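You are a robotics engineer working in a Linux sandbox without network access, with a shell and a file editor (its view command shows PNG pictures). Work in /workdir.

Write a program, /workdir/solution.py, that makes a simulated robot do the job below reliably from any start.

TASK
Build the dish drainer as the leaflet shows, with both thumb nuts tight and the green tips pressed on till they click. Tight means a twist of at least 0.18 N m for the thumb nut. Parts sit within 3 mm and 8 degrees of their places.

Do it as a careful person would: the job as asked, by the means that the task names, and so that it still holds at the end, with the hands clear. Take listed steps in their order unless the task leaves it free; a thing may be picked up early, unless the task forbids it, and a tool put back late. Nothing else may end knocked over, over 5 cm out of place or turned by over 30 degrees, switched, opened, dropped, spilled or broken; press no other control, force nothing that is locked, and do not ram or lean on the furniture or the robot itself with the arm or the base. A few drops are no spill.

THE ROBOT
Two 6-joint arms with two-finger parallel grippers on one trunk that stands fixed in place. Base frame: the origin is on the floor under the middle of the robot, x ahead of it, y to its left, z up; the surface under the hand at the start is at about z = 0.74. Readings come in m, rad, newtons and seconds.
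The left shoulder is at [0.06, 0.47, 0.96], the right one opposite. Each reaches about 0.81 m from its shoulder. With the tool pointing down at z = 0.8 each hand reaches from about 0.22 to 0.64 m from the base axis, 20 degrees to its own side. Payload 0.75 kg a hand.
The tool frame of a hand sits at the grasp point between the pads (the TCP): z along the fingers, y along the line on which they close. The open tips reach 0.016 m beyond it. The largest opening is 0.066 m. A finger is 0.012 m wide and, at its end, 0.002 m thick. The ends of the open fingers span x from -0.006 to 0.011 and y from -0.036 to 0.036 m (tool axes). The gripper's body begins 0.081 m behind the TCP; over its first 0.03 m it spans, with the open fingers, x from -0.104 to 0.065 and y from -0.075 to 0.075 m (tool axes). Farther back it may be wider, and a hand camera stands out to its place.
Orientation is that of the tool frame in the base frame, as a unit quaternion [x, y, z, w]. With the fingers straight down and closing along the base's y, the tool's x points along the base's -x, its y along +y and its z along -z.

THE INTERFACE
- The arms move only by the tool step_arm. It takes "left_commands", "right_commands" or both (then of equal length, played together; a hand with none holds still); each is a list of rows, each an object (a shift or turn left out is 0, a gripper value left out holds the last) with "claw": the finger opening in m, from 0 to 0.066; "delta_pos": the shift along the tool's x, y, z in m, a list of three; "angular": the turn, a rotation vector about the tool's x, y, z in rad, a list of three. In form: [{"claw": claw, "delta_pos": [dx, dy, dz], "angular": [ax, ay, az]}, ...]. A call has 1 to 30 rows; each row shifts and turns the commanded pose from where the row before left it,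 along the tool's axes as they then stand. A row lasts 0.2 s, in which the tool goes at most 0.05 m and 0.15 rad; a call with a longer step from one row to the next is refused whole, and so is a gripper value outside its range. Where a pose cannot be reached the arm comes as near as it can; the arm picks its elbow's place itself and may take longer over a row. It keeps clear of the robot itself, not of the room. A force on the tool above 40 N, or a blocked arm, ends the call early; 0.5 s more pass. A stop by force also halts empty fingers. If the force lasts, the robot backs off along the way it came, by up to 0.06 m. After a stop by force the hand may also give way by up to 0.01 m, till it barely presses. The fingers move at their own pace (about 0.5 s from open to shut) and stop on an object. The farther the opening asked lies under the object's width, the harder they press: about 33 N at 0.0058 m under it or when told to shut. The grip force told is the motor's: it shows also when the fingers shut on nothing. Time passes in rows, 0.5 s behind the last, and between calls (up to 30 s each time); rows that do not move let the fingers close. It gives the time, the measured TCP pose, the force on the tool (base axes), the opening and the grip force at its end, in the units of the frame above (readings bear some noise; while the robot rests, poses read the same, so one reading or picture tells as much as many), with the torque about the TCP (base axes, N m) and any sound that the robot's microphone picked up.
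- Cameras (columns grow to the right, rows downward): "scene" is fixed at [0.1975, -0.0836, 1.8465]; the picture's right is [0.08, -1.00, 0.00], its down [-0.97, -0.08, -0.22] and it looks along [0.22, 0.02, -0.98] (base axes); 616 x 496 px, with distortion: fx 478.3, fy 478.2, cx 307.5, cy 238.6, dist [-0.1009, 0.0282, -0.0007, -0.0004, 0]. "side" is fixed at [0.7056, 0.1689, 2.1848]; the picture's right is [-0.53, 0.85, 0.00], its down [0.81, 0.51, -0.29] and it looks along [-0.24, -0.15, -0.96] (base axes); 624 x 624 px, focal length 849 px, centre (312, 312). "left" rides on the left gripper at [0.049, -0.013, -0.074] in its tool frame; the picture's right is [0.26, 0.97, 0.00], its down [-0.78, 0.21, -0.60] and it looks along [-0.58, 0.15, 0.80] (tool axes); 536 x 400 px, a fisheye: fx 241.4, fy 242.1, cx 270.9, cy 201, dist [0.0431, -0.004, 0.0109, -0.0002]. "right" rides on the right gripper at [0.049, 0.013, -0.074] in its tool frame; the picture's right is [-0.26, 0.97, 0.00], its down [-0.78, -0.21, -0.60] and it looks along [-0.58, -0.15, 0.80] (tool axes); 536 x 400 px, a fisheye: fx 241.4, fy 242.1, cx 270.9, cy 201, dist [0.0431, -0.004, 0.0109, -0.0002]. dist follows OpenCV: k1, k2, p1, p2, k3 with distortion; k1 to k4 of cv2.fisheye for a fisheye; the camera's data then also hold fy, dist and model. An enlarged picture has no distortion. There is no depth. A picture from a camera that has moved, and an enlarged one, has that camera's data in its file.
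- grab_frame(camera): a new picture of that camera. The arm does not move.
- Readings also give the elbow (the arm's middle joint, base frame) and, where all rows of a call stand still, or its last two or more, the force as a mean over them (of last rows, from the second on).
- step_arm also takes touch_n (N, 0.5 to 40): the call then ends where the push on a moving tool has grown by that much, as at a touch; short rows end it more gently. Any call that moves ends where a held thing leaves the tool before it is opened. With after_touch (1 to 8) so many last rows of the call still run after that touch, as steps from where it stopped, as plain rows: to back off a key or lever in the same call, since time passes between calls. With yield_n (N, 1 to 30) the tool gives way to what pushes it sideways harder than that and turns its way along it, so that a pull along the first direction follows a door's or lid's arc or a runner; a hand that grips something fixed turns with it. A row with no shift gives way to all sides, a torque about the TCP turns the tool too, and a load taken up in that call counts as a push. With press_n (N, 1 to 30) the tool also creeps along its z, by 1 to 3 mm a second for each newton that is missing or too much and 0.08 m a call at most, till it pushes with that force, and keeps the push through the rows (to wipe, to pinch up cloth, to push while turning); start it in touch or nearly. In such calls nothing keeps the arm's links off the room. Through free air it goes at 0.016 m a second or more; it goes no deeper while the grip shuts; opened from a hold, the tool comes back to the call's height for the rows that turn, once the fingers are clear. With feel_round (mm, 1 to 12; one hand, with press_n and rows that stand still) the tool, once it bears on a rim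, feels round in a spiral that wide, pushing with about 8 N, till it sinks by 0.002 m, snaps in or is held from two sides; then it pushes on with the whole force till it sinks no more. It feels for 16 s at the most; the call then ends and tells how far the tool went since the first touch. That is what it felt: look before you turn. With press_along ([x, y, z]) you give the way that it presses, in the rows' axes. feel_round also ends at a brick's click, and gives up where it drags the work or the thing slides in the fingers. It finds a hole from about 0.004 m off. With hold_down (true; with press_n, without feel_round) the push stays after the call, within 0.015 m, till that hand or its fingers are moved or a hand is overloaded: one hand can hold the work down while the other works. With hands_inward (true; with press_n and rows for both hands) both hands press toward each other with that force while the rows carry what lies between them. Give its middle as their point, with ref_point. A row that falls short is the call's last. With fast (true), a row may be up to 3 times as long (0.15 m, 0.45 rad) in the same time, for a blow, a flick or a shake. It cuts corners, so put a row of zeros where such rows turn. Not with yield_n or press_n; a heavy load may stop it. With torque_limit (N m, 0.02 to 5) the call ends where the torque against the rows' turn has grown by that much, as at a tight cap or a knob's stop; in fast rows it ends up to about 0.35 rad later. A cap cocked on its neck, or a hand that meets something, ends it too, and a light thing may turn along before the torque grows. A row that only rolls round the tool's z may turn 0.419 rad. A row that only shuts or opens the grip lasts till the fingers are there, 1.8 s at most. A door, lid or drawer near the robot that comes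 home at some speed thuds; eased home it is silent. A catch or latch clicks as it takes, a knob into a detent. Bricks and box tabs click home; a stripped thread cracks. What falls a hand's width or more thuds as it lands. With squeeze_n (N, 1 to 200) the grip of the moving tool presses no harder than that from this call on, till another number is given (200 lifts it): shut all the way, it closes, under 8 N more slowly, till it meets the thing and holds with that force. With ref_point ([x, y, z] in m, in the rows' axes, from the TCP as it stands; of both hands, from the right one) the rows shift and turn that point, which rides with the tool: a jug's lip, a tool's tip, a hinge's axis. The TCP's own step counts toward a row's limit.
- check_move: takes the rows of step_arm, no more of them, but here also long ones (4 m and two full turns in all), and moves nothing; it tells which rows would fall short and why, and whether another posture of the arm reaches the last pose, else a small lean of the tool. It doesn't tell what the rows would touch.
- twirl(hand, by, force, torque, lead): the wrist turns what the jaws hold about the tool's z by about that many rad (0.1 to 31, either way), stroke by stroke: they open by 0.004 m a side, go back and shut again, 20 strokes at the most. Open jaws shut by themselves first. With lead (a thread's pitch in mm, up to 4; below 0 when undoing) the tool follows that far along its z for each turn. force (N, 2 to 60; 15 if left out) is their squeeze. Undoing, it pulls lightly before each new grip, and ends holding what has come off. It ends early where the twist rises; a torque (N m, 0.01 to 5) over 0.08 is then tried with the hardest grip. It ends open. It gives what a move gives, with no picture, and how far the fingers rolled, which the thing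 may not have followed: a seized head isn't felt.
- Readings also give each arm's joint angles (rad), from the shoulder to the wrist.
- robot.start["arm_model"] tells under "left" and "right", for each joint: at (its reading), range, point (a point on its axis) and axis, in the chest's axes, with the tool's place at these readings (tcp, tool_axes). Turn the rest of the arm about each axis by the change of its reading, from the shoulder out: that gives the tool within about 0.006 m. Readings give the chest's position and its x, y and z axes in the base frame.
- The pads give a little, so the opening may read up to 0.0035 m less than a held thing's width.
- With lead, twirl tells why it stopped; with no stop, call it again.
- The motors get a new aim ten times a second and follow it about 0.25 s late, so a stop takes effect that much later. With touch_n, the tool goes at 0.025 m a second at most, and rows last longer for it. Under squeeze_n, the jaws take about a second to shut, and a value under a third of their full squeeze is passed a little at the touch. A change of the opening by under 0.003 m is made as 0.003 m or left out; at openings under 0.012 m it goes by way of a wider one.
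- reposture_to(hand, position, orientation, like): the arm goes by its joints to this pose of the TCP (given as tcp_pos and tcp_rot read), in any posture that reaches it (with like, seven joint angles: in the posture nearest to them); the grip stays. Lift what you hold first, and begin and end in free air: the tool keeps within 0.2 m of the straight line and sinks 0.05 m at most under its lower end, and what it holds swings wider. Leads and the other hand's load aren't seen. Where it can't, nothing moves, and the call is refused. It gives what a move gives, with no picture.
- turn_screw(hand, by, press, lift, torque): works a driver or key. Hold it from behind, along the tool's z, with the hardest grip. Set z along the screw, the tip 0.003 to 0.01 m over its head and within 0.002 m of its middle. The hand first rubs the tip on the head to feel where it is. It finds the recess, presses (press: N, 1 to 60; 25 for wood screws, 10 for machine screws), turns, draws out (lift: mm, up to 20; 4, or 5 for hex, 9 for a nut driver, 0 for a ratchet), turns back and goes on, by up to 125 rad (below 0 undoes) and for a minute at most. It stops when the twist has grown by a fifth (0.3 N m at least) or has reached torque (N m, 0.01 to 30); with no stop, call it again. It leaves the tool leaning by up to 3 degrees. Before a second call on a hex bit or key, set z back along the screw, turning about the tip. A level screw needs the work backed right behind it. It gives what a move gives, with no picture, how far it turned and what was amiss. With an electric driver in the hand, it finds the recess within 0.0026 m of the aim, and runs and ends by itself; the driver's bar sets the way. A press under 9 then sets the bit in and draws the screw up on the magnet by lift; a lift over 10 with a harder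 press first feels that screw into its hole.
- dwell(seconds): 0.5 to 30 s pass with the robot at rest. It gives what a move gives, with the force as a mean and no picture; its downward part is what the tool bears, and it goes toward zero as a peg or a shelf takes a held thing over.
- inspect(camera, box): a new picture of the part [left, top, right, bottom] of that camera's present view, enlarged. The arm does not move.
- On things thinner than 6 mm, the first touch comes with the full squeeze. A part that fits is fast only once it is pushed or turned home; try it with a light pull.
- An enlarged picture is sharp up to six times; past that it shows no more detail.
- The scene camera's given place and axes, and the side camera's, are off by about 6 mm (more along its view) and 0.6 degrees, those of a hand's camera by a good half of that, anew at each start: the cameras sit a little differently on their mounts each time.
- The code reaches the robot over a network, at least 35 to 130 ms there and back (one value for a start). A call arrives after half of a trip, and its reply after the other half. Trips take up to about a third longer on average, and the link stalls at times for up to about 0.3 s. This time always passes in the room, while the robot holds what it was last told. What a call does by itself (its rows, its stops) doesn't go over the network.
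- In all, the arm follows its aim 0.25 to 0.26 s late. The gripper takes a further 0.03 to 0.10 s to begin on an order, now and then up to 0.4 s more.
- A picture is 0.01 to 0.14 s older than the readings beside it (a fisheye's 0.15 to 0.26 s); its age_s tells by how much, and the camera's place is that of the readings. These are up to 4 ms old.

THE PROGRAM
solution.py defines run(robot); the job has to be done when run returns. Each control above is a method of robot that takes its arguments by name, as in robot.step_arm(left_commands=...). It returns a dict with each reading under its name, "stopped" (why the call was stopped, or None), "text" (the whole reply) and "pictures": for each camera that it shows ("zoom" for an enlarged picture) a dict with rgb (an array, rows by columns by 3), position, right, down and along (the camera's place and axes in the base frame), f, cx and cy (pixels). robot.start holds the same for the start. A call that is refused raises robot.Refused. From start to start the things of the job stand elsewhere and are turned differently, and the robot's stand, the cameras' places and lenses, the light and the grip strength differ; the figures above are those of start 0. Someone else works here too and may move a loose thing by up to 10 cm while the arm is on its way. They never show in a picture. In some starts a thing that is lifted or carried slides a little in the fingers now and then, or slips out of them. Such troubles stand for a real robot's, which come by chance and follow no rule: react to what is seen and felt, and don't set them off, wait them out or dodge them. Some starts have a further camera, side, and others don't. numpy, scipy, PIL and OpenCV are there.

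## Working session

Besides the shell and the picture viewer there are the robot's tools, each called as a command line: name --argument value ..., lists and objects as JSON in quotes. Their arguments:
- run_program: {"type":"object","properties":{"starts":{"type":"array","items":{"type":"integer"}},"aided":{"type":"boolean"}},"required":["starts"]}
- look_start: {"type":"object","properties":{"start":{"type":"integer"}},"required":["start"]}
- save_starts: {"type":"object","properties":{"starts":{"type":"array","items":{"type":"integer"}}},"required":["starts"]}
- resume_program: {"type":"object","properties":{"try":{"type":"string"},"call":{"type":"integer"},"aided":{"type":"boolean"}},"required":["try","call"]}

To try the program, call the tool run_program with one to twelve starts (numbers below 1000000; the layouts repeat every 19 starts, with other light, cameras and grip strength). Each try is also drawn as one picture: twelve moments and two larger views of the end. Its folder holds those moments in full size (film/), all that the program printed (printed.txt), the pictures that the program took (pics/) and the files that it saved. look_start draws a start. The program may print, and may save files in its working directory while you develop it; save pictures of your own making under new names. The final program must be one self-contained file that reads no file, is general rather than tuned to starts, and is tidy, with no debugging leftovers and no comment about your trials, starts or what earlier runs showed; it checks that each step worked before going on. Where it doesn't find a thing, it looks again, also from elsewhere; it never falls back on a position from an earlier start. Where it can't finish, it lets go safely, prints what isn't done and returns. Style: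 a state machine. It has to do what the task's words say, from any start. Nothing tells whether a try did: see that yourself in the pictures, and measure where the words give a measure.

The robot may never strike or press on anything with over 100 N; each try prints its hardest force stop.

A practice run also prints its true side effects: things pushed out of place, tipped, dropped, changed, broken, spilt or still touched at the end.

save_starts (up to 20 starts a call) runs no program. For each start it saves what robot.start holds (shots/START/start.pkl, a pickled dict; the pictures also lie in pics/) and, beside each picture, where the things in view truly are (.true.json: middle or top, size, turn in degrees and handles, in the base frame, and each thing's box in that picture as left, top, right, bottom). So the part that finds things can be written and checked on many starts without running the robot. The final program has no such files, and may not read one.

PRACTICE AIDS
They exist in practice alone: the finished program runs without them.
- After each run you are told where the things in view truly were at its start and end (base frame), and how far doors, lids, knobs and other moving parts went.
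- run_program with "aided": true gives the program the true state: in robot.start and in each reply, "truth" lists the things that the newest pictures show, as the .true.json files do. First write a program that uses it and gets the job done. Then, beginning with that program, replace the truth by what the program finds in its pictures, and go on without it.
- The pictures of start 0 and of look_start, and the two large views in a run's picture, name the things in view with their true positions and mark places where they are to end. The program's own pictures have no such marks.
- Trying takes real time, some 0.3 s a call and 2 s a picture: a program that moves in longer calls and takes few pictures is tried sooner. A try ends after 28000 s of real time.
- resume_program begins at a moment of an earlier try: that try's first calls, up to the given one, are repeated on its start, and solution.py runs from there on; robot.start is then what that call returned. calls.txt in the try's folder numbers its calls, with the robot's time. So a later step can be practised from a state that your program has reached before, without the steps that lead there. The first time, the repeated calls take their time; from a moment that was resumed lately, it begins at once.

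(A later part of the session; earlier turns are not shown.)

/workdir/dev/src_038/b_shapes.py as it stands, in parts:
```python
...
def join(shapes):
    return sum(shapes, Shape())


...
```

run_program --starts '[1,2,4,6,7,8,11,12,13,15,16,17]'

```text
start 1: the program did not end by itself; ended at 9944 s after 1195 calls; force stops 4, the hardest at 47 N; side effects: none; picture: runs/038_start1/film.png
truly, at the start (base frame, m): dish drainer base middle [0.4, 0.015, 0.752], turned -92.0 degrees; plate hoop middle [0.368, 0.415, 0.793], turned -90.0 degrees; plate hoop middle [0.368, 0.371, 0.793], turned -90.0 degrees; plate hoop middle [0.368, 0.327, 0.793], turned -90.0 degrees; plate hoop middle [0.368, 0.283, 0.793], turned -90.0 degrees; plate hoop middle [0.368, 0.239, 0.793], turned -90.0 degrees; bottle peg middle [0.335, -0.248, 0.801], turned -90.0 degrees; bottle peg middle [0.397, -0.248, 0.801], turned -90.0 degrees; bottle peg middle [0.459, -0.248, 0.801], turned -90.0 degrees; bottle peg middle [0.521, -0.247, 0.801], turned -90.0 degrees; rail post middle [0.53, -0.362, 0.818], turned -90.0 degrees; rail post middle [0.47, -0.363, 0.818], turned -90.0 degrees; cloth rail middle [0.43, -0.423, 0.774], turned 0.0 degrees; cutlery cup middle [0.508, 0.38, 0.8], turned -90.0 degrees; cup divider middle [0.505, 0.265, 0.795], turned 0.0 degrees; peg tip middle [0.325, -0.305, 0.771], turned -90.0 degrees
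truly, at the end (base frame, m): dish drainer base middle [0.369, -0.021, 0.752], turned -97.0 degrees; plate hoop middle [0.368, 0.415, 0.793], turned -90.0 degrees; plate hoop middle [0.368, 0.371, 0.793], turned -90.0 degrees; plate hoop middle [0.377, 0.17, 0.788], turned -94.0 degrees; plate hoop middle [0.343, 0.023, 0.795], turned -97.0 degrees; plate hoop middle [0.339, -0.012, 0.795], turned -97.0 degrees; bottle peg middle [0.334, -0.248, 0.801], turned -90.0 degrees; bottle peg middle [0.396, -0.248, 0.801], turned -90.0 degrees; bottle peg middle [0.443, 0.092, 0.772], turned -10.0 degrees; bottle peg middle [0.348, -0.068, 0.803], turned -49.0 degrees; rail post middle [0.221, -0.364, 0.747], turned 160.0 degrees; rail post middle [0.471, 0.118, 0.82], turned 83.0 degrees; cloth rail middle [0.43, -0.42, 0.774], turned -2.0 degrees; cutlery cup middle [0.42, -0.143, 0.787], turned -97.0 degrees; cup divider middle [0.323, -0.038, 0.769], turned 10.0 degrees; peg tip middle [0.325, -0.305, 0.771], turned -90.0 degrees
 13 peg
FAILED 13 peg
FAILED 13 peg
FAILED 13 peg
FAILED 13 peg
FAILED 13 peg
FAILED 13 peg
FAILED 13 peg
FAILED 13 peg
FAILED 13 peg
FAILED 13 peg
FAILED 13 peg
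FAILED 13 peg
FAILED 13 peg
FAILED 13 peg
FAILED 13 peg
FAILED 13 peg
FAILED 13 peg
FAILED 13 peg
FAILED 13 peg
FAILED 13 peg
FAILED 13 peg
FAILED 13 peg
FAILED 13 peg
FAILED 13 peg
FAILED 13 peg
FAILED 13 peg
FAILED 13 peg
FAILED 13 peg
FAILED 13 peg
FAILED 13 peg
FAILED 13 peg
FAILED 13 peg
FAILED 13 peg
FAILED 13 peg
FAILED 13 peg
FAILED 13 peg
FAILED 13 peg
FAILED 13 peg
FAILED 13 peg
FAILED 13 peg
FAILED 13 peg
FAILED 13 peg
FAILED 13 peg
FAILED 13 peg
FAILED 13 peg
FAILED 13 peg
FAILED 13 peg
FAILED 13 peg
FAILED 13 peg
FAILED 13 peg
FAILED 13 peg
FAILED 13 peg
FAILED 13 peg
FAILED 13 peg
FAILED 13 peg
FAILED 13 peg
FAILED 13 peg
FAILED 13 peg
FAILED 13 peg
FAILED 13 peg
FAILED 13 peg
FAILED 13 peg
FAILED 13 peg
FAILED 13 peg
FAILED 13 peg
FAILED 13 peg
FAILED 13 peg
FAILED 13 peg
FAILED 13 peg
FAILED 13 peg
FAILED 13 peg
FAILED 13 peg
FAILED 13 peg
FAILED 13 peg
FAILED 13 peg
FAILED 13 peg
FAILED 13 peg
FAILED 13 peg
FAILED 13 peg
FAILED 13 peg
FAILED 13 peg
FAILED 13 peg
FAILED 13 peg
FAILED 13 peg
FAILED 13 peg
FAILED 13 peg
FAILED 13 peg
FAILED 13 peg
FAILED 13 peg
FAILED 13 peg
FAILED 13 peg
FAILED 13 peg
FAILED 13 peg
FAILED 13 peg
FAILED 13 peg
FAILED 13 peg
FAILED 13 peg
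FAILED 13 peg
FAILED 13 peg
FAILED 13 peg
FAILED 13 peg
FAILED 13 peg
FAILED 13 peg
FAILED 13 peg
FAILED 13 peg
FAILED 13 peg
FAILED 13 peg
FAILED 13 peg
FAILED 13 peg
FAILED 13 peg
FAILED 13 peg
FAILED 13 peg
FAILED 13 peg
FAILED 13 peg
FAILED 13 peg
FAILED 13 peg
FAILED 13 peg
FAILED 13 peg
FAILED 13 peg
FAILED 13 peg
FAILED 13 peg
FAILED 13 peg
FAILED 13 peg
FAILED 13 peg
FAILED 13 peg
FAILED 13 peg
FAILED 13 peg
FAILED 13 peg
FAILED 13 peg
FAILED 13 peg
FAILED 13 peg
FAILED 13 peg
FAILED 13 peg
FAILED 13 peg
FAILED 13 peg
FAILED 13 peg
FAILED 13 peg
FAILED 13 peg
FAILED 13 peg
FAILED 13 peg
FAILED 13 peg
FAILED 13 peg
FAILED 13 peg
FAILED 13 peg
FAILED 13 peg
FAILED 13 peg
FAILED 13 peg
FAILED 13 peg
FAILED 13 peg
FAILED 13 peg
FAILED 13 peg
FAILED 13 peg
FAILED 13 peg
FAILED 13 peg
FAILED 13 peg
FAILED 13 peg
FAILED 13 peg
FAILED 13 peg
FAILED 13 peg
FAILED 13 peg
FAILED 13 peg
FAILED 13 peg
FAILED 13 peg
FAILED 13 peg
FAILED 13 peg
FAILED 13 peg
FAILED 13 peg
FAILED 13 peg
FAILED 13 peg
FAILED 13 peg
FAILED 13 peg
FAILED 13 peg
FAILED 13 peg
FAILED 13 peg
FAILED 13 peg
FAILED 13 peg
FAILED 13 peg
FAILED 13 peg

start 2: the program ran to its end; ended at 1371 s after 769 calls; force stops 0; side effects: none; picture: runs/038_start2/film.png
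truly, at the start (base frame, m): dish drainer base middle [0.4, 0.008, 0.752], turned -83.0 degrees; plate hoop middle [0.381, 0.426, 0.793], turned -94.0 degrees; plate hoop middle [0.378, 0.382, 0.793], turned -94.0 degrees; plate hoop middle [0.375, 0.338, 0.793], turned -94.0 degrees; plate hoop middle [0.372, 0.294, 0.793], turned -94.0 degrees; plate hoop middle [0.369, 0.25, 0.793], turned -94.0 degrees; bottle peg middle [0.333, -0.23, 0.801], turned -90.0 degrees; bottle peg middle [0.395, -0.23, 0.801], turned -90.0 degrees; bottle peg middle [0.457, -0.23, 0.801], turned -90.0 degrees; bottle peg middle [0.519, -0.23, 0.801], turned -90.0 degrees; rail post middle [0.528, -0.345, 0.818], turned -90.0 degrees; rail post middle [0.468, -0.345, 0.818], turned -90.0 degrees; cloth rail middle [0.428, -0.405, 0.774], turned 0.0 degrees; cutlery cup middle [0.518, 0.382, 0.8], turned -94.0 degrees; cup divider middle [0.508, 0.267, 0.795], turned -4.0 degrees; peg tip middle [0.323, -0.287, 0.771], turned -90.0 degrees
truly, at the end (base frame, m): dish drainer base middle [0.398, 0.006, 0.752], turned -84.0 degrees; plate hoop middle [0.381, 0.426, 0.793], turned -94.0 degrees; plate hoop middle [0.378, 0.382, 0.793], turned -94.0 degrees; plate hoop middle [0.36, 0.078, 0.795], turned -83.0 degrees; plate hoop middle [0.363, 0.043, 0.795], turned -83.0 degrees; plate hoop middle [0.367, 0.008, 0.795], turned -83.0 degrees; bottle peg middle [0.322, -0.218, 0.801], turned -87.0 degrees; bottle peg middle [0.384, -0.214, 0.801], turned -87.0 degrees; bottle peg middle [0.398, -0.124, 0.803], turned -3.0 degrees; bottle peg middle [0.389, -0.045, 0.803], turned -72.0 degrees; rail post middle [0.486, -0.019, 0.82], turned 5.0 degrees; rail post middle [0.466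, 0.165, 0.82], turned 3.0 degrees; cloth rail middle [0.477, 0.073, 0.878], turned 96.0 degrees; cutlery cup middle [0.475, -0.101, 0.787], turned -84.0 degrees; cup divider middle [0.475, -0.101, 0.802], turned -84.0 degrees; peg tip middle [0.315, -0.275, 0.771], turned -87.0 degrees

start 4: the program ran to its end; ended at 1868 s after 989 calls; force stops 0; side effects: none; picture: runs/038_start4/film.png
truly, at the start (base frame, m): dish drainer base middle [0.448, 0.014, 0.752], turned -93.0 degrees; plate hoop middle [0.383, 0.415, 0.793], turned -90.0 degrees; plate hoop middle [0.383, 0.371, 0.793], turned -90.0 degrees; plate hoop middle [0.383, 0.327, 0.793], turned -90.0 degrees; plate hoop middle [0.382, 0.283, 0.793], turned -90.0 degrees; plate hoop middle [0.382, 0.239, 0.793], turned -90.0 degrees; bottle peg middle [0.315, -0.242, 0.801], turned -88.0 degrees; bottle peg middle [0.377, -0.24, 0.801], turned -88.0 degrees; bottle peg middle [0.439, -0.238, 0.801], turned -88.0 degrees; bottle peg middle [0.501, -0.235, 0.801], turned -88.0 degrees; rail post middle [0.514, -0.35, 0.818], turned -88.0 degrees; rail post middle [0.454, -0.352, 0.818], turned -88.0 degrees; cloth rail middle [0.416, -0.414, 0.774], turned 2.0 degrees; cutlery cup middle [0.523, 0.38, 0.8], turned -90.0 degrees; cup divider middle [0.519, 0.265, 0.795], turned 0.0 degrees; peg tip middle [0.307, -0.3, 0.771], turned -88.0 degrees
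truly, at the end (base frame, m): dish drainer base middle [0.454, 0.009, 0.752], turned -94.0 degrees; plate hoop middle [0.383, 0.415, 0.793], turned -90.0 degrees; plate hoop middle [0.383, 0.371, 0.793], turned -90.0 degrees; plate hoop middle [0.428, 0.086, 0.795], turned -94.0 degrees; plate hoop middle [0.426, 0.051, 0.795], turned -94.0 degrees; plate hoop middle [0.267, 0.544, 0.745], turned -74.0 degrees; bottle peg middle [0.315, -0.242, 0.801], turned -88.0 degrees; bottle peg middle [0.43, -0.119, 0.803], turned -41.0 degrees; bottle peg middle [0.392, -0.008, 0.772], turned -166.0 degrees; bottle peg middle [0.435, -0.039, 0.803], turned -62.0 degrees; rail post middle [0.536, -0.031, 0.82], turned -94.0 degrees; rail post middle [0.549, 0.153, 0.82], turned 83.0 degrees; cloth rail middle [0.543, 0.06, 0.878], turned 86.0 degrees; cutlery cup middle [0.511, -0.11, 0.787], turned -94.0 degrees; cup divider middle [0.591, -0.088, 0.744], turned -83.0 degrees; peg tip middle [0.307, -0.3, 0.771], turned -88.0 degrees
FAILED 6 divider
FAILED 7 hoop

start 6: the simulator could not run this start; take another

start 7: the program ran to its end; ended at 1713 s after 840 calls; force stops 0; side effects: none; picture: runs/038_start7/film.png
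truly, at the start (base frame, m): dish drainer base middle [0.447, -0.104, 0.752], turned -94.0 degrees; plate hoop middle [0.418, 0.315, 0.793], turned -90.0 degrees; plate hoop middle [0.418, 0.271, 0.793], turned -90.0 degrees; plate hoop middle [0.418, 0.227, 0.793], turned -90.0 degrees; plate hoop middle [0.418, 0.183, 0.793], turned -90.0 degrees; plate hoop middle [0.418, 0.139, 0.793], turned -90.0 degrees; bottle peg middle [0.381, -0.348, 0.801], turned -90.0 degrees; bottle peg middle [0.443, -0.348, 0.801], turned -90.0 degrees; bottle peg middle [0.505, -0.348, 0.801], turned -90.0 degrees; bottle peg middle [0.567, -0.348, 0.801], turned -90.0 degrees; rail post middle [0.576, -0.463, 0.818], turned -90.0 degrees; rail post middle [0.516, -0.463, 0.818], turned -90.0 degrees; cloth rail middle [0.476, -0.523, 0.774], turned 0.0 degrees; cutlery cup middle [0.558, 0.28, 0.8], turned -90.0 degrees; cup divider middle [0.555, 0.165, 0.795], turned 0.0 degrees; peg tip middle [0.371, -0.405, 0.771], turned -90.0 degrees
truly, at the end (base frame, m): dish drainer base middle [0.445, -0.099, 0.752], turned -93.0 degrees; plate hoop middle [0.418, 0.315, 0.793], turned -90.0 degrees; plate hoop middle [0.418, 0.271, 0.793], turned -90.0 degrees; plate hoop middle [0.42, 0.01, 0.795], turned -93.0 degrees; plate hoop middle [0.416, -0.057, 0.795], turned -93.0 degrees; plate hoop middle [0.415, -0.092, 0.795], turned 87.0 degrees; bottle peg middle [0.381, -0.348, 0.801], turned -90.0 degrees; bottle peg middle [0.36, -0.144, 0.803], turned -60.0 degrees; bottle peg middle [0.424, -0.228, 0.803], turned -75.0 degrees; bottle peg middle [0.427, -0.148, 0.803], turned -59.0 degrees; rail post middle [0.528, -0.137, 0.82], turned -93.0 degrees; rail post middle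 [0.537, 0.047, 0.82], turned 84.0 degrees; cloth rail middle [0.533, -0.046, 0.878], turned 87.0 degrees; cutlery cup middle [0.504, -0.216, 0.787], turned -93.0 degrees; cup divider middle [0.504, -0.217, 0.802], turned -93.0 degrees; peg tip middle [0.371, -0.405, 0.771], turned -90.0 degrees
FAILED 9 hoop
FAILED 16 tip

start 8: the program ran to its end; ended at 1538 s after 815 calls; force stops 0; side effects: none; picture: runs/038_start8/film.png
truly, at the start (base frame, m): dish drainer base middle [0.45, -0.046, 0.752], turned -83.0 degrees; plate hoop middle [0.418, 0.365, 0.793], turned -90.0 degrees; plate hoop middle [0.418, 0.321, 0.793], turned -90.0 degrees; plate hoop middle [0.418, 0.277, 0.793], turned -90.0 degrees; plate hoop middle [0.418, 0.233, 0.793], turned -90.0 degrees; plate hoop middle [0.418, 0.189, 0.793], turned -90.0 degrees; bottle peg middle [0.383, -0.28, 0.801], turned -90.0 degrees; bottle peg middle [0.445, -0.28, 0.801], turned -90.0 degrees; bottle peg middle [0.507, -0.28, 0.801], turned -90.0 degrees; bottle peg middle [0.569, -0.28, 0.801], turned -90.0 degrees; rail post middle [0.578, -0.395, 0.818], turned -90.0 degrees; rail post middle [0.518, -0.395, 0.818], turned -90.0 degrees; cloth rail middle [0.478, -0.455, 0.774], turned 0.0 degrees; cutlery cup middle [0.558, 0.33, 0.8], turned -90.0 degrees; cup divider middle [0.555, 0.215, 0.795], turned 0.0 degrees; peg tip middle [0.373, -0.337, 0.771], turned -90.0 degrees
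truly, at the end (base frame, m): dish drainer base middle [0.36, -0.029, 0.752], turned -90.0 degrees; plate hoop middle [0.417, 0.374, 0.793], turned -93.0 degrees; plate hoop middle [0.415, 0.33, 0.793], turned -93.0 degrees; plate hoop middle [0.413, 0.286, 0.793], turned -93.0 degrees; plate hoop middle [0.411, 0.243, 0.793], turned -93.0 degrees; plate hoop middle [0.408, 0.203, 0.793], turned -93.0 degrees; bottle peg middle [0.383, -0.28, 0.801], turned -90.0 degrees; bottle peg middle [0.445, -0.28, 0.801], turned -90.0 degrees; bottle peg middle [0.346, -0.159, 0.803], turned -77.0 degrees; bottle peg middle [0.346, -0.079, 0.803], turned -48.0 degrees; rail post middle [0.445, -0.064, 0.82], turned 0.0 degrees; rail post middle [0.369, 0.07, 0.772], turned 148.0 degrees; cloth rail middle [0.478, -0.455, 0.774], turned 0.0 degrees; cutlery cup middle [0.555, 0.333, 0.8], turned -93.0 degrees; cup divider middle [0.544, 0.218, 0.795], turned -3.0 degrees; peg tip middle [0.373, -0.337, 0.771], turned -90.0 degrees
FAILED 0 post
FAILED 5 cup
FAILED 7 hoop
FAILED 8 hoop
FAILED 9 hoop

start 11: the program ran to its end; ended at 1344 s after 802 calls; force stops 0; side effects: none; picture: runs/038_start11/film.png
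truly, at the start (base frame, m): dish drainer base middle [0.456, -0.05, 0.752], turned -95.0 degrees; plate hoop middle [0.425, 0.376, 0.793], turned -93.0 degrees; plate hoop middle [0.423, 0.332, 0.793], turned -93.0 degrees; plate hoop middle [0.42, 0.288, 0.793], turned -93.0 degrees; plate hoop middle [0.418, 0.244, 0.793], turned -93.0 degrees; plate hoop middle [0.415, 0.2, 0.793], turned -93.0 degrees; bottle peg middle [0.365, -0.294, 0.801], turned -94.0 degrees; bottle peg middle [0.426, -0.298, 0.801], turned -94.0 degrees; bottle peg middle [0.488, -0.302, 0.801], turned -94.0 degrees; bottle peg middle [0.55, -0.306, 0.801], turned -94.0 degrees; rail post middle [0.552, -0.421, 0.818], turned -94.0 degrees; rail post middle [0.492, -0.417, 0.818], turned -94.0 degrees; cloth rail middle [0.448, -0.475, 0.774], turned -4.0 degrees; cutlery cup middle [0.563, 0.333, 0.8], turned -93.0 degrees; cup divider middle [0.554, 0.218, 0.795], turned -3.0 degrees; peg tip middle [0.351, -0.35, 0.771], turned -94.0 degrees
truly, at the end (base frame, m): dish drainer base middle [0.453, -0.048, 0.752], turned -95.0 degrees; plate hoop middle [0.425, 0.376, 0.793], turned -93.0 degrees; plate hoop middle [0.423, 0.332, 0.793], turned -93.0 degrees; plate hoop middle [0.429, 0.03, 0.795], turned -95.0 degrees; plate hoop middle [0.426, -0.005, 0.795], turned -95.0 degrees; plate hoop middle [0.423, -0.04, 0.795], turned -95.0 degrees; bottle peg middle [0.433, -0.096, 0.803], turned -38.0 degrees; bottle peg middle [0.427, -0.298, 0.801], turned -94.0 degrees; bottle peg middle [0.426, -0.176, 0.803], turned -83.0 degrees; bottle peg middle [0.56, -0.337, 0.8], turned -95.0 degrees; rail post middle [0.534, -0.09, 0.82], turned -5.0 degrees; rail post middle [0.551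, 0.093, 0.82], turned 82.0 degrees; cloth rail middle [0.543, 0.001, 0.878], turned 85.0 degrees; cutlery cup middle [0.507, -0.168, 0.787], turned -95.0 degrees; cup divider middle [0.506, -0.169, 0.802], turned -95.0 degrees; peg tip middle [0.351, -0.35, 0.771], turned -94.0 degrees

start 12: the program ran to its end; ended at 1774 s after 1005 calls; force stops 1, the hardest at 40 N; side effects: none; picture: runs/038_start12/film.png
truly, at the start (base frame, m): dish drainer base middle [0.424, -0.002, 0.752], turned -96.0 degrees; plate hoop middle [0.368, 0.415, 0.793], turned -90.0 degrees; plate hoop middle [0.368, 0.371, 0.793], turned -90.0 degrees; plate hoop middle [0.368, 0.327, 0.793], turned -90.0 degrees; plate hoop middle [0.368, 0.283, 0.793], turned -90.0 degrees; plate hoop middle [0.368, 0.239, 0.793], turned -90.0 degrees; bottle peg middle [0.303, -0.245, 0.801], turned -90.0 degrees; bottle peg middle [0.365, -0.246, 0.801], turned -90.0 degrees; bottle peg middle [0.427, -0.246, 0.801], turned -90.0 degrees; bottle peg middle [0.489, -0.246, 0.801], turned -90.0 degrees; rail post middle [0.498, -0.361, 0.818], turned -90.0 degrees; rail post middle [0.438, -0.361, 0.818], turned -90.0 degrees; cloth rail middle [0.398, -0.421, 0.774], turned 0.0 degrees; cutlery cup middle [0.508, 0.38, 0.8], turned -90.0 degrees; cup divider middle [0.505, 0.265, 0.795], turned 0.0 degrees; peg tip middle [0.293, -0.302, 0.771], turned -90.0 degrees
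truly, at the end (base frame, m): dish drainer base middle [0.418, 0.002, 0.752], turned -95.0 degrees; plate hoop middle [0.368, 0.415, 0.793], turned -90.0 degrees; plate hoop middle [0.368, 0.371, 0.793], turned -90.0 degrees; plate hoop middle [0.393, 0.079, 0.795], turned -95.0 degrees; plate hoop middle [0.39, 0.045, 0.795], turned -95.0 degrees; plate hoop middle [0.388, 0.009, 0.795], turned 85.0 degrees; bottle peg middle [0.303, -0.245, 0.801], turned -90.0 degrees; bottle peg middle [0.332, -0.041, 0.803], turned -79.0 degrees; bottle peg middle [0.392, -0.126, 0.803], turned -65.0 degrees; bottle peg middle [0.399, -0.047, 0.803], turned -59.0 degrees; rail post middle [0.5, -0.039, 0.82], turned 85.0 degrees; rail post middle [0.515, 0.145, 0.82], turned 172.0 degrees; cloth rail middle [0.508, 0.052, 0.878], turned 85.0 degrees; cutlery cup middle [0.473, -0.118, 0.787], turned -95.0 degrees; cup divider middle [0.473, -0.119, 0.802], turned -95.0 degrees; peg tip middle [0.293, -0.302, 0.771], turned -90.0 degrees
FAILED 16 tip

start 13: the program ran to its end; ended at 1234 s after 693 calls; force stops 0; side effects: none; picture: runs/038_start13/film.png
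truly, at the start (base frame, m): dish drainer base middle [0.436, 0.008, 0.752], turned -93.0 degrees; plate hoop middle [0.368, 0.415, 0.793], turned -90.0 degrees; plate hoop middle [0.368, 0.371, 0.793], turned -90.0 degrees; plate hoop middle [0.368, 0.327, 0.793], turned -90.0 degrees; plate hoop middle [0.368, 0.283, 0.793], turned -90.0 degrees; plate hoop middle [0.368, 0.239, 0.793], turned -90.0 degrees; bottle peg middle [0.329, -0.238, 0.801], turned -97.0 degrees; bottle peg middle [0.391, -0.245, 0.801], turned -97.0 degrees; bottle peg middle [0.452, -0.253, 0.801], turned -97.0 degrees; bottle peg middle [0.514, -0.26, 0.801], turned -97.0 degrees; rail post middle [0.509, -0.375, 0.818], turned -97.0 degrees; rail post middle [0.45, -0.368, 0.818], turned -97.0 degrees; cloth rail middle [0.403, -0.423, 0.774], turned -7.0 degrees; cutlery cup middle [0.508, 0.38, 0.8], turned -90.0 degrees; cup divider middle [0.505, 0.265, 0.795], turned 0.0 degrees; peg tip middle [0.312, -0.294, 0.771], turned -97.0 degrees
truly, at the end (base frame, m): dish drainer base middle [0.434, 0.01, 0.752], turned -93.0 degrees; plate hoop middle [0.368, 0.415, 0.793], turned -90.0 degrees; plate hoop middle [0.368, 0.371, 0.793], turned -90.0 degrees; plate hoop middle [0.389, 0.186, 0.788], turned -93.0 degrees; plate hoop middle [0.405, 0.051, 0.795], turned -93.0 degrees; plate hoop middle [0.403, 0.016, 0.795], turned -93.0 degrees; bottle peg middle [0.329, -0.238, 0.801], turned -97.0 degrees; bottle peg middle [0.391, -0.245, 0.801], turned -97.0 degrees; bottle peg middle [0.413, -0.119, 0.803], turned -80.0 degrees; bottle peg middle [0.417, -0.04, 0.803], turned -70.0 degrees; rail post middle [0.518, -0.029, 0.82], turned -3.0 degrees; rail post middle [0.525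, 0.156, 0.82], turned 85.0 degrees; cloth rail middle [0.522, 0.063, 0.878], turned 87.0 degrees; cutlery cup middle [0.494, -0.108, 0.787], turned -93.0 degrees; cup divider middle [0.493, -0.108, 0.802], turned 87.0 degrees; peg tip middle [0.312, -0.294, 0.771], turned -97.0 degrees
FAILED 9 hoop

start 15: the program did not end by itself; ended at 13963 s after 1333 calls; force stops 0; side effects: none; picture: runs/038_start15/film.png
truly, at the start (base frame, m): dish drainer base middle [0.517, -0.037, 0.752], turned -88.0 degrees; plate hoop middle [0.418, 0.365, 0.793], turned -90.0 degrees; plate hoop middle [0.418, 0.321, 0.793], turned -90.0 degrees; plate hoop middle [0.418, 0.277, 0.793], turned -90.0 degrees; plate hoop middle [0.418, 0.233, 0.793], turned -90.0 degrees; plate hoop middle [0.418, 0.189, 0.793], turned -90.0 degrees; bottle peg middle [0.374, -0.288, 0.801], turned -88.0 degrees; bottle peg middle [0.436, -0.286, 0.801], turned -88.0 degrees; bottle peg middle [0.498, -0.284, 0.801], turned -88.0 degrees; bottle peg middle [0.56, -0.282, 0.801], turned -88.0 degrees; rail post middle [0.572, -0.397, 0.818], turned -88.0 degrees; rail post middle [0.512, -0.399, 0.818], turned -88.0 degrees; cloth rail middle [0.474, -0.46, 0.774], turned 2.0 degrees; cutlery cup middle [0.558, 0.33, 0.8], turned -90.0 degrees; cup divider middle [0.555, 0.215, 0.795], turned 0.0 degrees; peg tip middle [0.365, -0.345, 0.771], turned -88.0 degrees
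truly, at the end (base frame, m): dish drainer base middle [0.517, -0.039, 0.752], turned -88.0 degrees; plate hoop middle [0.418, 0.365, 0.793], turned -90.0 degrees; plate hoop middle [0.418, 0.321, 0.793], turned -90.0 degrees; plate hoop middle [0.483, 0.035, 0.795], turned -87.0 degrees; plate hoop middle [0.484, 0.0, 0.795], turned -87.0 degrees; plate hoop middle [0.486, -0.035, 0.795], turned -87.0 degrees; bottle peg middle [0.374, -0.288, 0.801], turned -88.0 degrees; bottle peg middle [0.436, -0.286, 0.801], turned -88.0 degrees; bottle peg middle [0.498, -0.284, 0.801], turned -88.0 degrees; bottle peg middle [0.551, -0.201, 0.772], turned -176.0 degrees; rail post middle [0.603, -0.069, 0.82], turned 3.0 degrees; rail post middle [0.595, 0.115, 0.82], turned 90.0 degrees; cloth rail middle [0.6, 0.022, 0.878], turned 93.0 degrees; cutlery cup middle [0.587, -0.15, 0.787], turned -88.0 degrees; cup divider middle [0.586, -0.151, 0.802], turned -88.0 degrees; peg tip middle [0.365, -0.345, 0.771], turned -88.0 degrees
 12 peg
FAILED 12 peg
FAILED 12 peg
FAILED 12 peg
FAILED 12 peg
FAILED 12 peg
FAILED 12 peg
FAILED 12 peg
FAILED 12 peg
FAILED 12 peg
FAILED 12 peg
FAILED 12 peg
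FAILED 12 peg
FAILED 12 peg
FAILED 12 peg
FAILED 12 peg
FAILED 12 peg
FAILED 12 peg
FAILED 12 peg
FAILED 12 peg
FAILED 12 peg
FAILED 12 peg
FAILED 12 peg
FAILED 12 peg
FAILED 12 peg
FAILED 12 peg
FAILED 12 peg
FAILED 12 peg
FAILED 12 peg
FAILED 12 peg
FAILED 12 peg
FAILED 12 peg
FAILED 12 peg
FAILED 12 peg
FAILED 12 peg
FAILED 12 peg
FAILED 12 peg
FAILED 12 peg
FAILED 12 peg
FAILED 12 peg
FAILED 12 peg
FAILED 12 peg
FAILED 12 peg
FAILED 12 peg
FAILED 12 peg
FAILED 12 peg
FAILED 12 peg
FAILED 12 peg
FAILED 12 peg
FAILED 12 peg
FAILED 12 peg
FAILED 12 peg
FAILED 12 peg
FAILED 12 peg
FAILED 12 peg
FAILED 12 peg
FAILED 12 peg
FAILED 12 peg
FAILED 12 peg
FAILED 12 peg
FAILED 12 peg
FAILED 12 peg
FAILED 12 peg
FAILED 12 peg
FAILED 12 peg
FAILED 12 peg
FAILED 12 peg
FAILED 12 peg
FAILED 12 peg
FAILED 12 peg
FAILED 12 peg
FAILED 12 peg
FAILED 12 peg
FAILED 12 peg
FAILED 12 peg
FAILED 12 peg
FAILED 12 peg
FAILED 12 peg
FAILED 12 peg
FAILED 12 peg
FAILED 12 peg
FAILED 12 peg
FAILED 12 peg
FAILED 12 peg
FAILED 12 peg
FAILED 12 peg
FAILED 12 peg
FAILED 12 peg
FAILED 12 peg
FAILED 12 peg
FAILED 12 peg
FAILED 12 peg
FAILED 12 peg
FAILED 12 peg
FAILED 12 peg
FAILED 12 peg
FAILED 12 peg
FAILED 12 peg
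FAILED 12 peg
FAILED 12 peg
FAILED 12 peg
FAILED 12 peg
FAILED 12 peg
FAILED 12 peg
FAILED 12 peg
FAILED 12 peg
FAILED 12 peg
FAILED 12 peg
FAILED 12 peg
FAILED 12 peg
FAILED 12 peg
FAILED 12 peg
FAILED 12 peg
FAILED 12 peg
FAILED 12 peg
FAILED 12 peg
FAILED 12 peg
FAILED 12 peg
FAILED 12 peg
FAILED 12 peg
FAILED 12 peg
FAILED 12 peg
FAILED 12 peg
FAILED 12 peg
FAILED 12 peg
FAILED 12 peg
FAILED 12 peg
FAILED 12 peg
FAILED 12 peg
FAILED 12 peg
FAILED 12 peg
FAILED 12 peg
FAILED 12 peg
FAILED 12 peg
FAILED 12 peg
FAILED 12 peg
FAILED 12 peg
FAILED 12 peg
FAILED 12 peg
FAILED 12 peg
FAILED 12 peg
FAILED 12 peg
FAILED 12 peg
FAILED 12 peg
FAILED 12 peg
FAILED 12 peg
FAILED 12 peg
FAILED 12 peg
FAILED 12 peg
FAILED 12 peg
FAILED 12 peg
FAILED 12 peg
FAILED 12 peg
FAILED 12 peg
FAILED 12 peg
FAILED 12 peg
FAILED 12 peg
FAILED 12 peg
FAILED 12 peg
FAILED 12 peg
FAILED 12 peg
FAILED 12 peg
FAILED 12 peg
FAILED 12 peg
FAILED 12 peg
FAILED 12 peg
FAILED 12 peg
FAILED 12 peg
FAILED 12 peg
FAILED 12 peg
FAILED 12 peg
FAILED 12 peg
FAILED 12 peg
FAILED 12 peg
FAILED 12 peg
FAILED 12 peg
FAILED 12 peg
FAILED 12 peg
FAILED 12 peg

start 16: the program ran to its end; ended at 1847 s after 981 calls; force stops 0; side effects: none; picture: runs/038_start16/film.png
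truly, at the start (base frame, m): dish drainer base middle [0.402, 0.003, 0.752], turned -97.0 degrees; plate hoop middle [0.368, 0.415, 0.793], turned -90.0 degrees; plate hoop middle [0.368, 0.371, 0.793], turned -90.0 degrees; plate hoop middle [0.368, 0.327, 0.793], turned -90.0 degrees; plate hoop middle [0.368, 0.283, 0.793], turned -90.0 degrees; plate hoop middle [0.368, 0.239, 0.793], turned -90.0 degrees; bottle peg middle [0.328, -0.24, 0.801], turned -90.0 degrees; bottle peg middle [0.39, -0.24, 0.801], turned -90.0 degrees; bottle peg middle [0.452, -0.239, 0.801], turned -90.0 degrees; bottle peg middle [0.514, -0.239, 0.801], turned -90.0 degrees; rail post middle [0.524, -0.354, 0.818], turned -90.0 degrees; rail post middle [0.464, -0.354, 0.818], turned -90.0 degrees; cloth rail middle [0.425, -0.414, 0.774], turned 0.0 degrees; cutlery cup middle [0.508, 0.38, 0.8], turned -90.0 degrees; cup divider middle [0.505, 0.265, 0.795], turned 0.0 degrees; peg tip middle [0.319, -0.297, 0.771], turned -90.0 degrees
truly, at the end (base frame, m): dish drainer base middle [0.368, -0.008, 0.752], turned -105.0 degrees; plate hoop middle [0.368, 0.415, 0.793], turned -90.0 degrees; plate hoop middle [0.368, 0.371, 0.793], turned -90.0 degrees; plate hoop middle [0.358, 0.072, 0.795], turned -105.0 degrees; plate hoop middle [0.349, 0.038, 0.795], turned -105.0 degrees; plate hoop middle [0.341, 0.007, 0.795], turned 75.0 degrees; bottle peg middle [0.326, -0.241, 0.801], turned -86.0 degrees; bottle peg middle [0.276, -0.035, 0.803], turned -63.0 degrees; bottle peg middle [0.3, -0.161, 0.772], turned -38.0 degrees; bottle peg middle [0.34, -0.053, 0.803], turned -62.0 degrees; rail post middle [0.469, -0.202, 0.766], turned -2.0 degrees; rail post middle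 [0.488, 0.114, 0.82], turned -15.0 degrees; cloth rail middle [0.424, -0.414, 0.774], turned 1.0 degrees; cutlery cup middle [0.401, -0.137, 0.787], turned -106.0 degrees; cup divider middle [0.322, -0.015, 0.769], turned -8.0 degrees; peg tip middle [0.317, -0.298, 0.771], turned -89.0 degrees
FAILED 1 post
FAILED 6 divider
FAILED 17 tip

start 17: the simulator could not run this start; take another
```

```bash
cd /workdir; cat > dev/dr.py <<'EOF'
import sys,glob,re
for f in sorted(glob.glob('/workdir/runs/%s_start*/out.txt'%sys.argv[1]),key=lambda f:int(f.split('start')[1].split('/')[0])):
    out=[]; cur=None; failed=set()
    for l in open(f):
        a=l.split()
        if len(a)<2: continue
        if a[1]=='DROP':
            cur=[f.split('start')[1].split('/')[0]+':'+a[0],a[2],a[3][:4],'lift' if 'slide' in l else 'carry']; out.append(cur)
        elif a[1]=='FAILED':
            if a[2] in failed: break
            failed.add(a[2])
            if cur is None: cur=[f.split('start')[1].split('/')[0]+':'+a[0],a[2],a[3][:4],'NODROP']; out.append(cur)
            cur.append('FAILED'); cur=None
        elif cur is not None:
            if a[1]=='grasp': cur.append('%s%s'%(a[2][0],a[-2]))
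            elif a[1]=='SETBACK' and 'dropped' not in l:
                t=' '.join(a[3:]); t=re.sub(r'the (thumb nut|hoop|peg|post|tip|cup|divider|rail)','',t); t=re.sub(r'\s+',' ',t).strip()[:22]
                if cur[-1]!='<%s>'%t: cur.append('<%s>'%t)
            elif a[1]=='==' and a[4]=='choose' and prev=='check': cur.append('OK'); cur=None
        if a[1]=='==': prev=a[4]
    for c in out: print(' '.join(c)[:200])
EOF
python3 dev/dr.py 038
```

```text
1:119 0 post carry OK
1:251 1 post carry r90 <a pose lies beyond the> <the right hand found n> FAILED
1:406 5 cup carry r15 OK
1:528 6 divi carry r45 <the right arm fell sho> <no hand has a way to b> FAILED
1:756 8 hoop lift l0 OK
1:819 9 hoop carry <is nowhere to be seen> FAILED
1:1184 13 peg lift r20 <is not where it was> <no hand has a way to b> l90 <stopped in row 5 (left> <no hand has a way to b> FAILED
2:96 0 post lift l0 <is not where it was> l55 l0 OK
2:341 2 rail lift r15 <is not where it was> r15 OK
2:615 5 cup carry r0 OK
2:805 7 hoop lift l0 OK
2:869 8 hoop lift l0 <is not where it was> l0 <is not where it was> l0 <is not where it was> l0 <is not where it was> l0 OK
2:1094 13 peg carry r90 r0 <the fingers did not ge> r0 <the fingers did not ge> r0 <the fingers did not ge> r0 <the fingers did not ge> <the right arm fell sho> r0 OK
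4:178 1 post carry <is not to be seen in i> l55 r0 OK
4:363 2 rail carry r20 OK
4:669 5 cup carry r0 OK
4:749 6 divi carry <no hand has a way to b> FAILED
4:977 7 hoop carry l55 <the left arm fell shor> FAILED
4:1109 8 hoop lift l0 OK
4:1288 13 peg lift <is not to be seen in i> l90 l30 l30 r55 <is not where it was> r0 OK
4:1803 17 tip carry r0 OK
6:100 0 post carry l0 OK
6:212 1 post carry r0 OK
6:542 5 cup lift r0 OK
6:648 6 divi carry r55 <the right arm fell sho> r55 <the right arm fell sho> r55 <the right arm fell sho> r55 <the right arm fell sho> r55 <the right arm fell sho> r55 <the right arm fell sho> r55 <th
6:858 8 hoop lift <is nowhere to be seen> FAILED
6:1194 12 peg lift r10 <is not where it was> r0 <is not where it was> <is nowhere to be seen> FAILED
7:291 3 thum lift r0 l0 OK
7:553 5 cup lift r0 OK
7:709 7 hoop carry r75 l45 <is 4.6 mm and 4 degree> l35 <is 1.5 mm and 3 degree> l30 OK
7:930 8 hoop lift l5 OK
7:1000 9 hoop carry <is nowhere to be seen> FAILED
7:1312 16 tip carry <no hand has a way to b> FAILED
7:1654 17 tip carry r0 OK
8:126 0 post lift <the base is not to be > l90 l0 <the fingers did not ge> l0 <the fingers did not ge> l0 <the fingers did not ge> l0 <the fingers did not ge> l0 <the fingers did not ge> l0 <the finge
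8:443 1 post carry r0 OK
8:665 5 cup NODROP FAILED
8:827 7 hoop NODROP FAILED
8:921 8 hoop NODROP FAILED
8:1055 9 hoop NODROP FAILED
8:1416 16 tip lift r0 OK
8:1480 17 tip lift r0 OK
11:91 0 post carry l0 OK
11:300 2 rail lift r20 <the fingers missed> r20 <a pose lies beyond the> r15 OK
11:629 5 cup carry r0 <stopped in row 4 (righ> r0 OK
11:807 7 hoop lift l0 <is not where it was> l0 <is not where it was> l0 OK
11:927 9 hoop carry l0 <is not where it was> l0 OK
11:1040 12 peg carry r0 OK
11:1227 16 tip carry r0 OK
11:1291 17 tip lift r0 OK
12:124 0 post carry <is not to be seen in i> l90 l0 <the fingers did not ge> l0 <the left arm fell shor> l0 OK
12:331 1 post lift <stopped in row 15 (rig> r90 r0 OK
12:566 2 rail lift r15 OK
12:684 3 thum carry l0 OK
12:952 6 divi carry r90 r45 OK
12:1114 7 hoop carry l55 <is 2.7 mm and 3 degree> l5 OK
12:1242 8 hoop lift l0 OK
12:1306 9 hoop lift l0 <stopped in row 8 (left> l0 OK
12:1430 12 peg carry r0 OK
12:1561 16 tip carry r0 <is not where it was> r0 <is not where it was> r0 <is not where it was> r0 <is not where it was> r0 <is not where it was> r0 <is not where it was> r0 <is not where it was> FAIL
13:245 3 thum lift r0 l0 OK
13:569 6 divi carry r90 r55 OK
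13:740 8 hoop lift l0 OK
13:805 9 hoop carry <is nowhere to be seen> FAILED
13:1006 12 peg carry OK
13:1180 17 tip carry r0 OK
15:222 2 rail lift r20 OK
15:327 3 thum lift l0 OK
15:552 5 cup lift r0 OK
15:784 9 hoop lift l0 OK
15:894 12 peg carry <no hand has a way to b> FAILED
16:91 0 post carry l15 OK
16:202 1 post carry r65 <is not where it was> r55 <is not where it was> r55 <is not where it was> <no hand has a way to b> r65 <is not where it was> r65 <is not where it was> FAILED
16:502 5 cup carry l0 r0 OK
16:640 6 divi carry r45 <the right arm fell sho> r45 <the right arm fell sho> r45 <the right arm fell sho> r45 <the right arm fell sho> r45 <the right arm fell sho> r45 <the right arm fell sho> r45 <t
16:823 7 hoop carry l55 <is 3.1 mm and 4 degree> l0 <is 2.4 mm and 4 degree> l0 OK
16:1335 12 peg carry r0 OK
16:1442 13 peg lift OK
16:1499 16 tip carry r55 r0 OK
16:1622 17 tip carry r20 r20 <does not go home> <the base is not to be > FAILED
17:164 1 post lift r90 <the right arm fell sho> FAILED
17:429 6 divi carry <no hand has a way to b> FAILED
17:661 8 hoop lift l0 <is not where it was> l0 <is not where it was> l0 OK
17:1014 12 peg NODROP FAILED
```

```bash
cd /workdir; ls; ls src dev; cat dev/build.sh; wc -l src/*.py; cat solution.py
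```

```text
dev
pics
runs
shots
solution.py
src
start0
dev:
__pycache__
a1.pkl
a1.py
a2.py
a3.py
a4.py
build.sh
cam.py
d9.py
dbg.py
dims.py
dr.py
drop.py
ed.py
exp.py
fr.py
fr2.py
fr3.py
h1.py
k1.py
kin0.py
layouts.pkl
lib.py
lib_old.py
mont.py
o.sh
o1.py
o2.py
ov.py
pl.py
pl2.py
s1.py
s2.py
s3.py
s4.py
s5.py
s6.py
s7.py
se.py
src_030
src_031
src_033
src_034
src_035
src_038
st.py
t1.py
t2.py
t3.py
t4.py
tip1.py
tip2.py
v0.py
var.py

src:
a_geom.py
b_shapes.py
c_parts.py
d_view.py
e_world.py
f_arm.py
g_kinds.py
h_job.py
#!/bin/bash
cd /workdir; cat src/*.py > dev/lib.py; python3 -c "import sys,time; sys.path.insert(0,'dev'); t=time.time(); import lib; print('built',len(open('dev/lib.py').read().splitlines()),'lines, import %.1fs'%(time.time()-t))"
   97 src/a_geom.py
  127 src/b_shapes.py
   64 src/c_parts.py
  171 src/d_view.py
  196 src/e_world.py
  259 src/f_arm.py
  234 src/g_kinds.py
  618 src/h_job.py
 1766 total
import sys; sys.path.insert(0,'/workdir/dev')
from drop import *
def run(robot):
    drop_test(robot)
```

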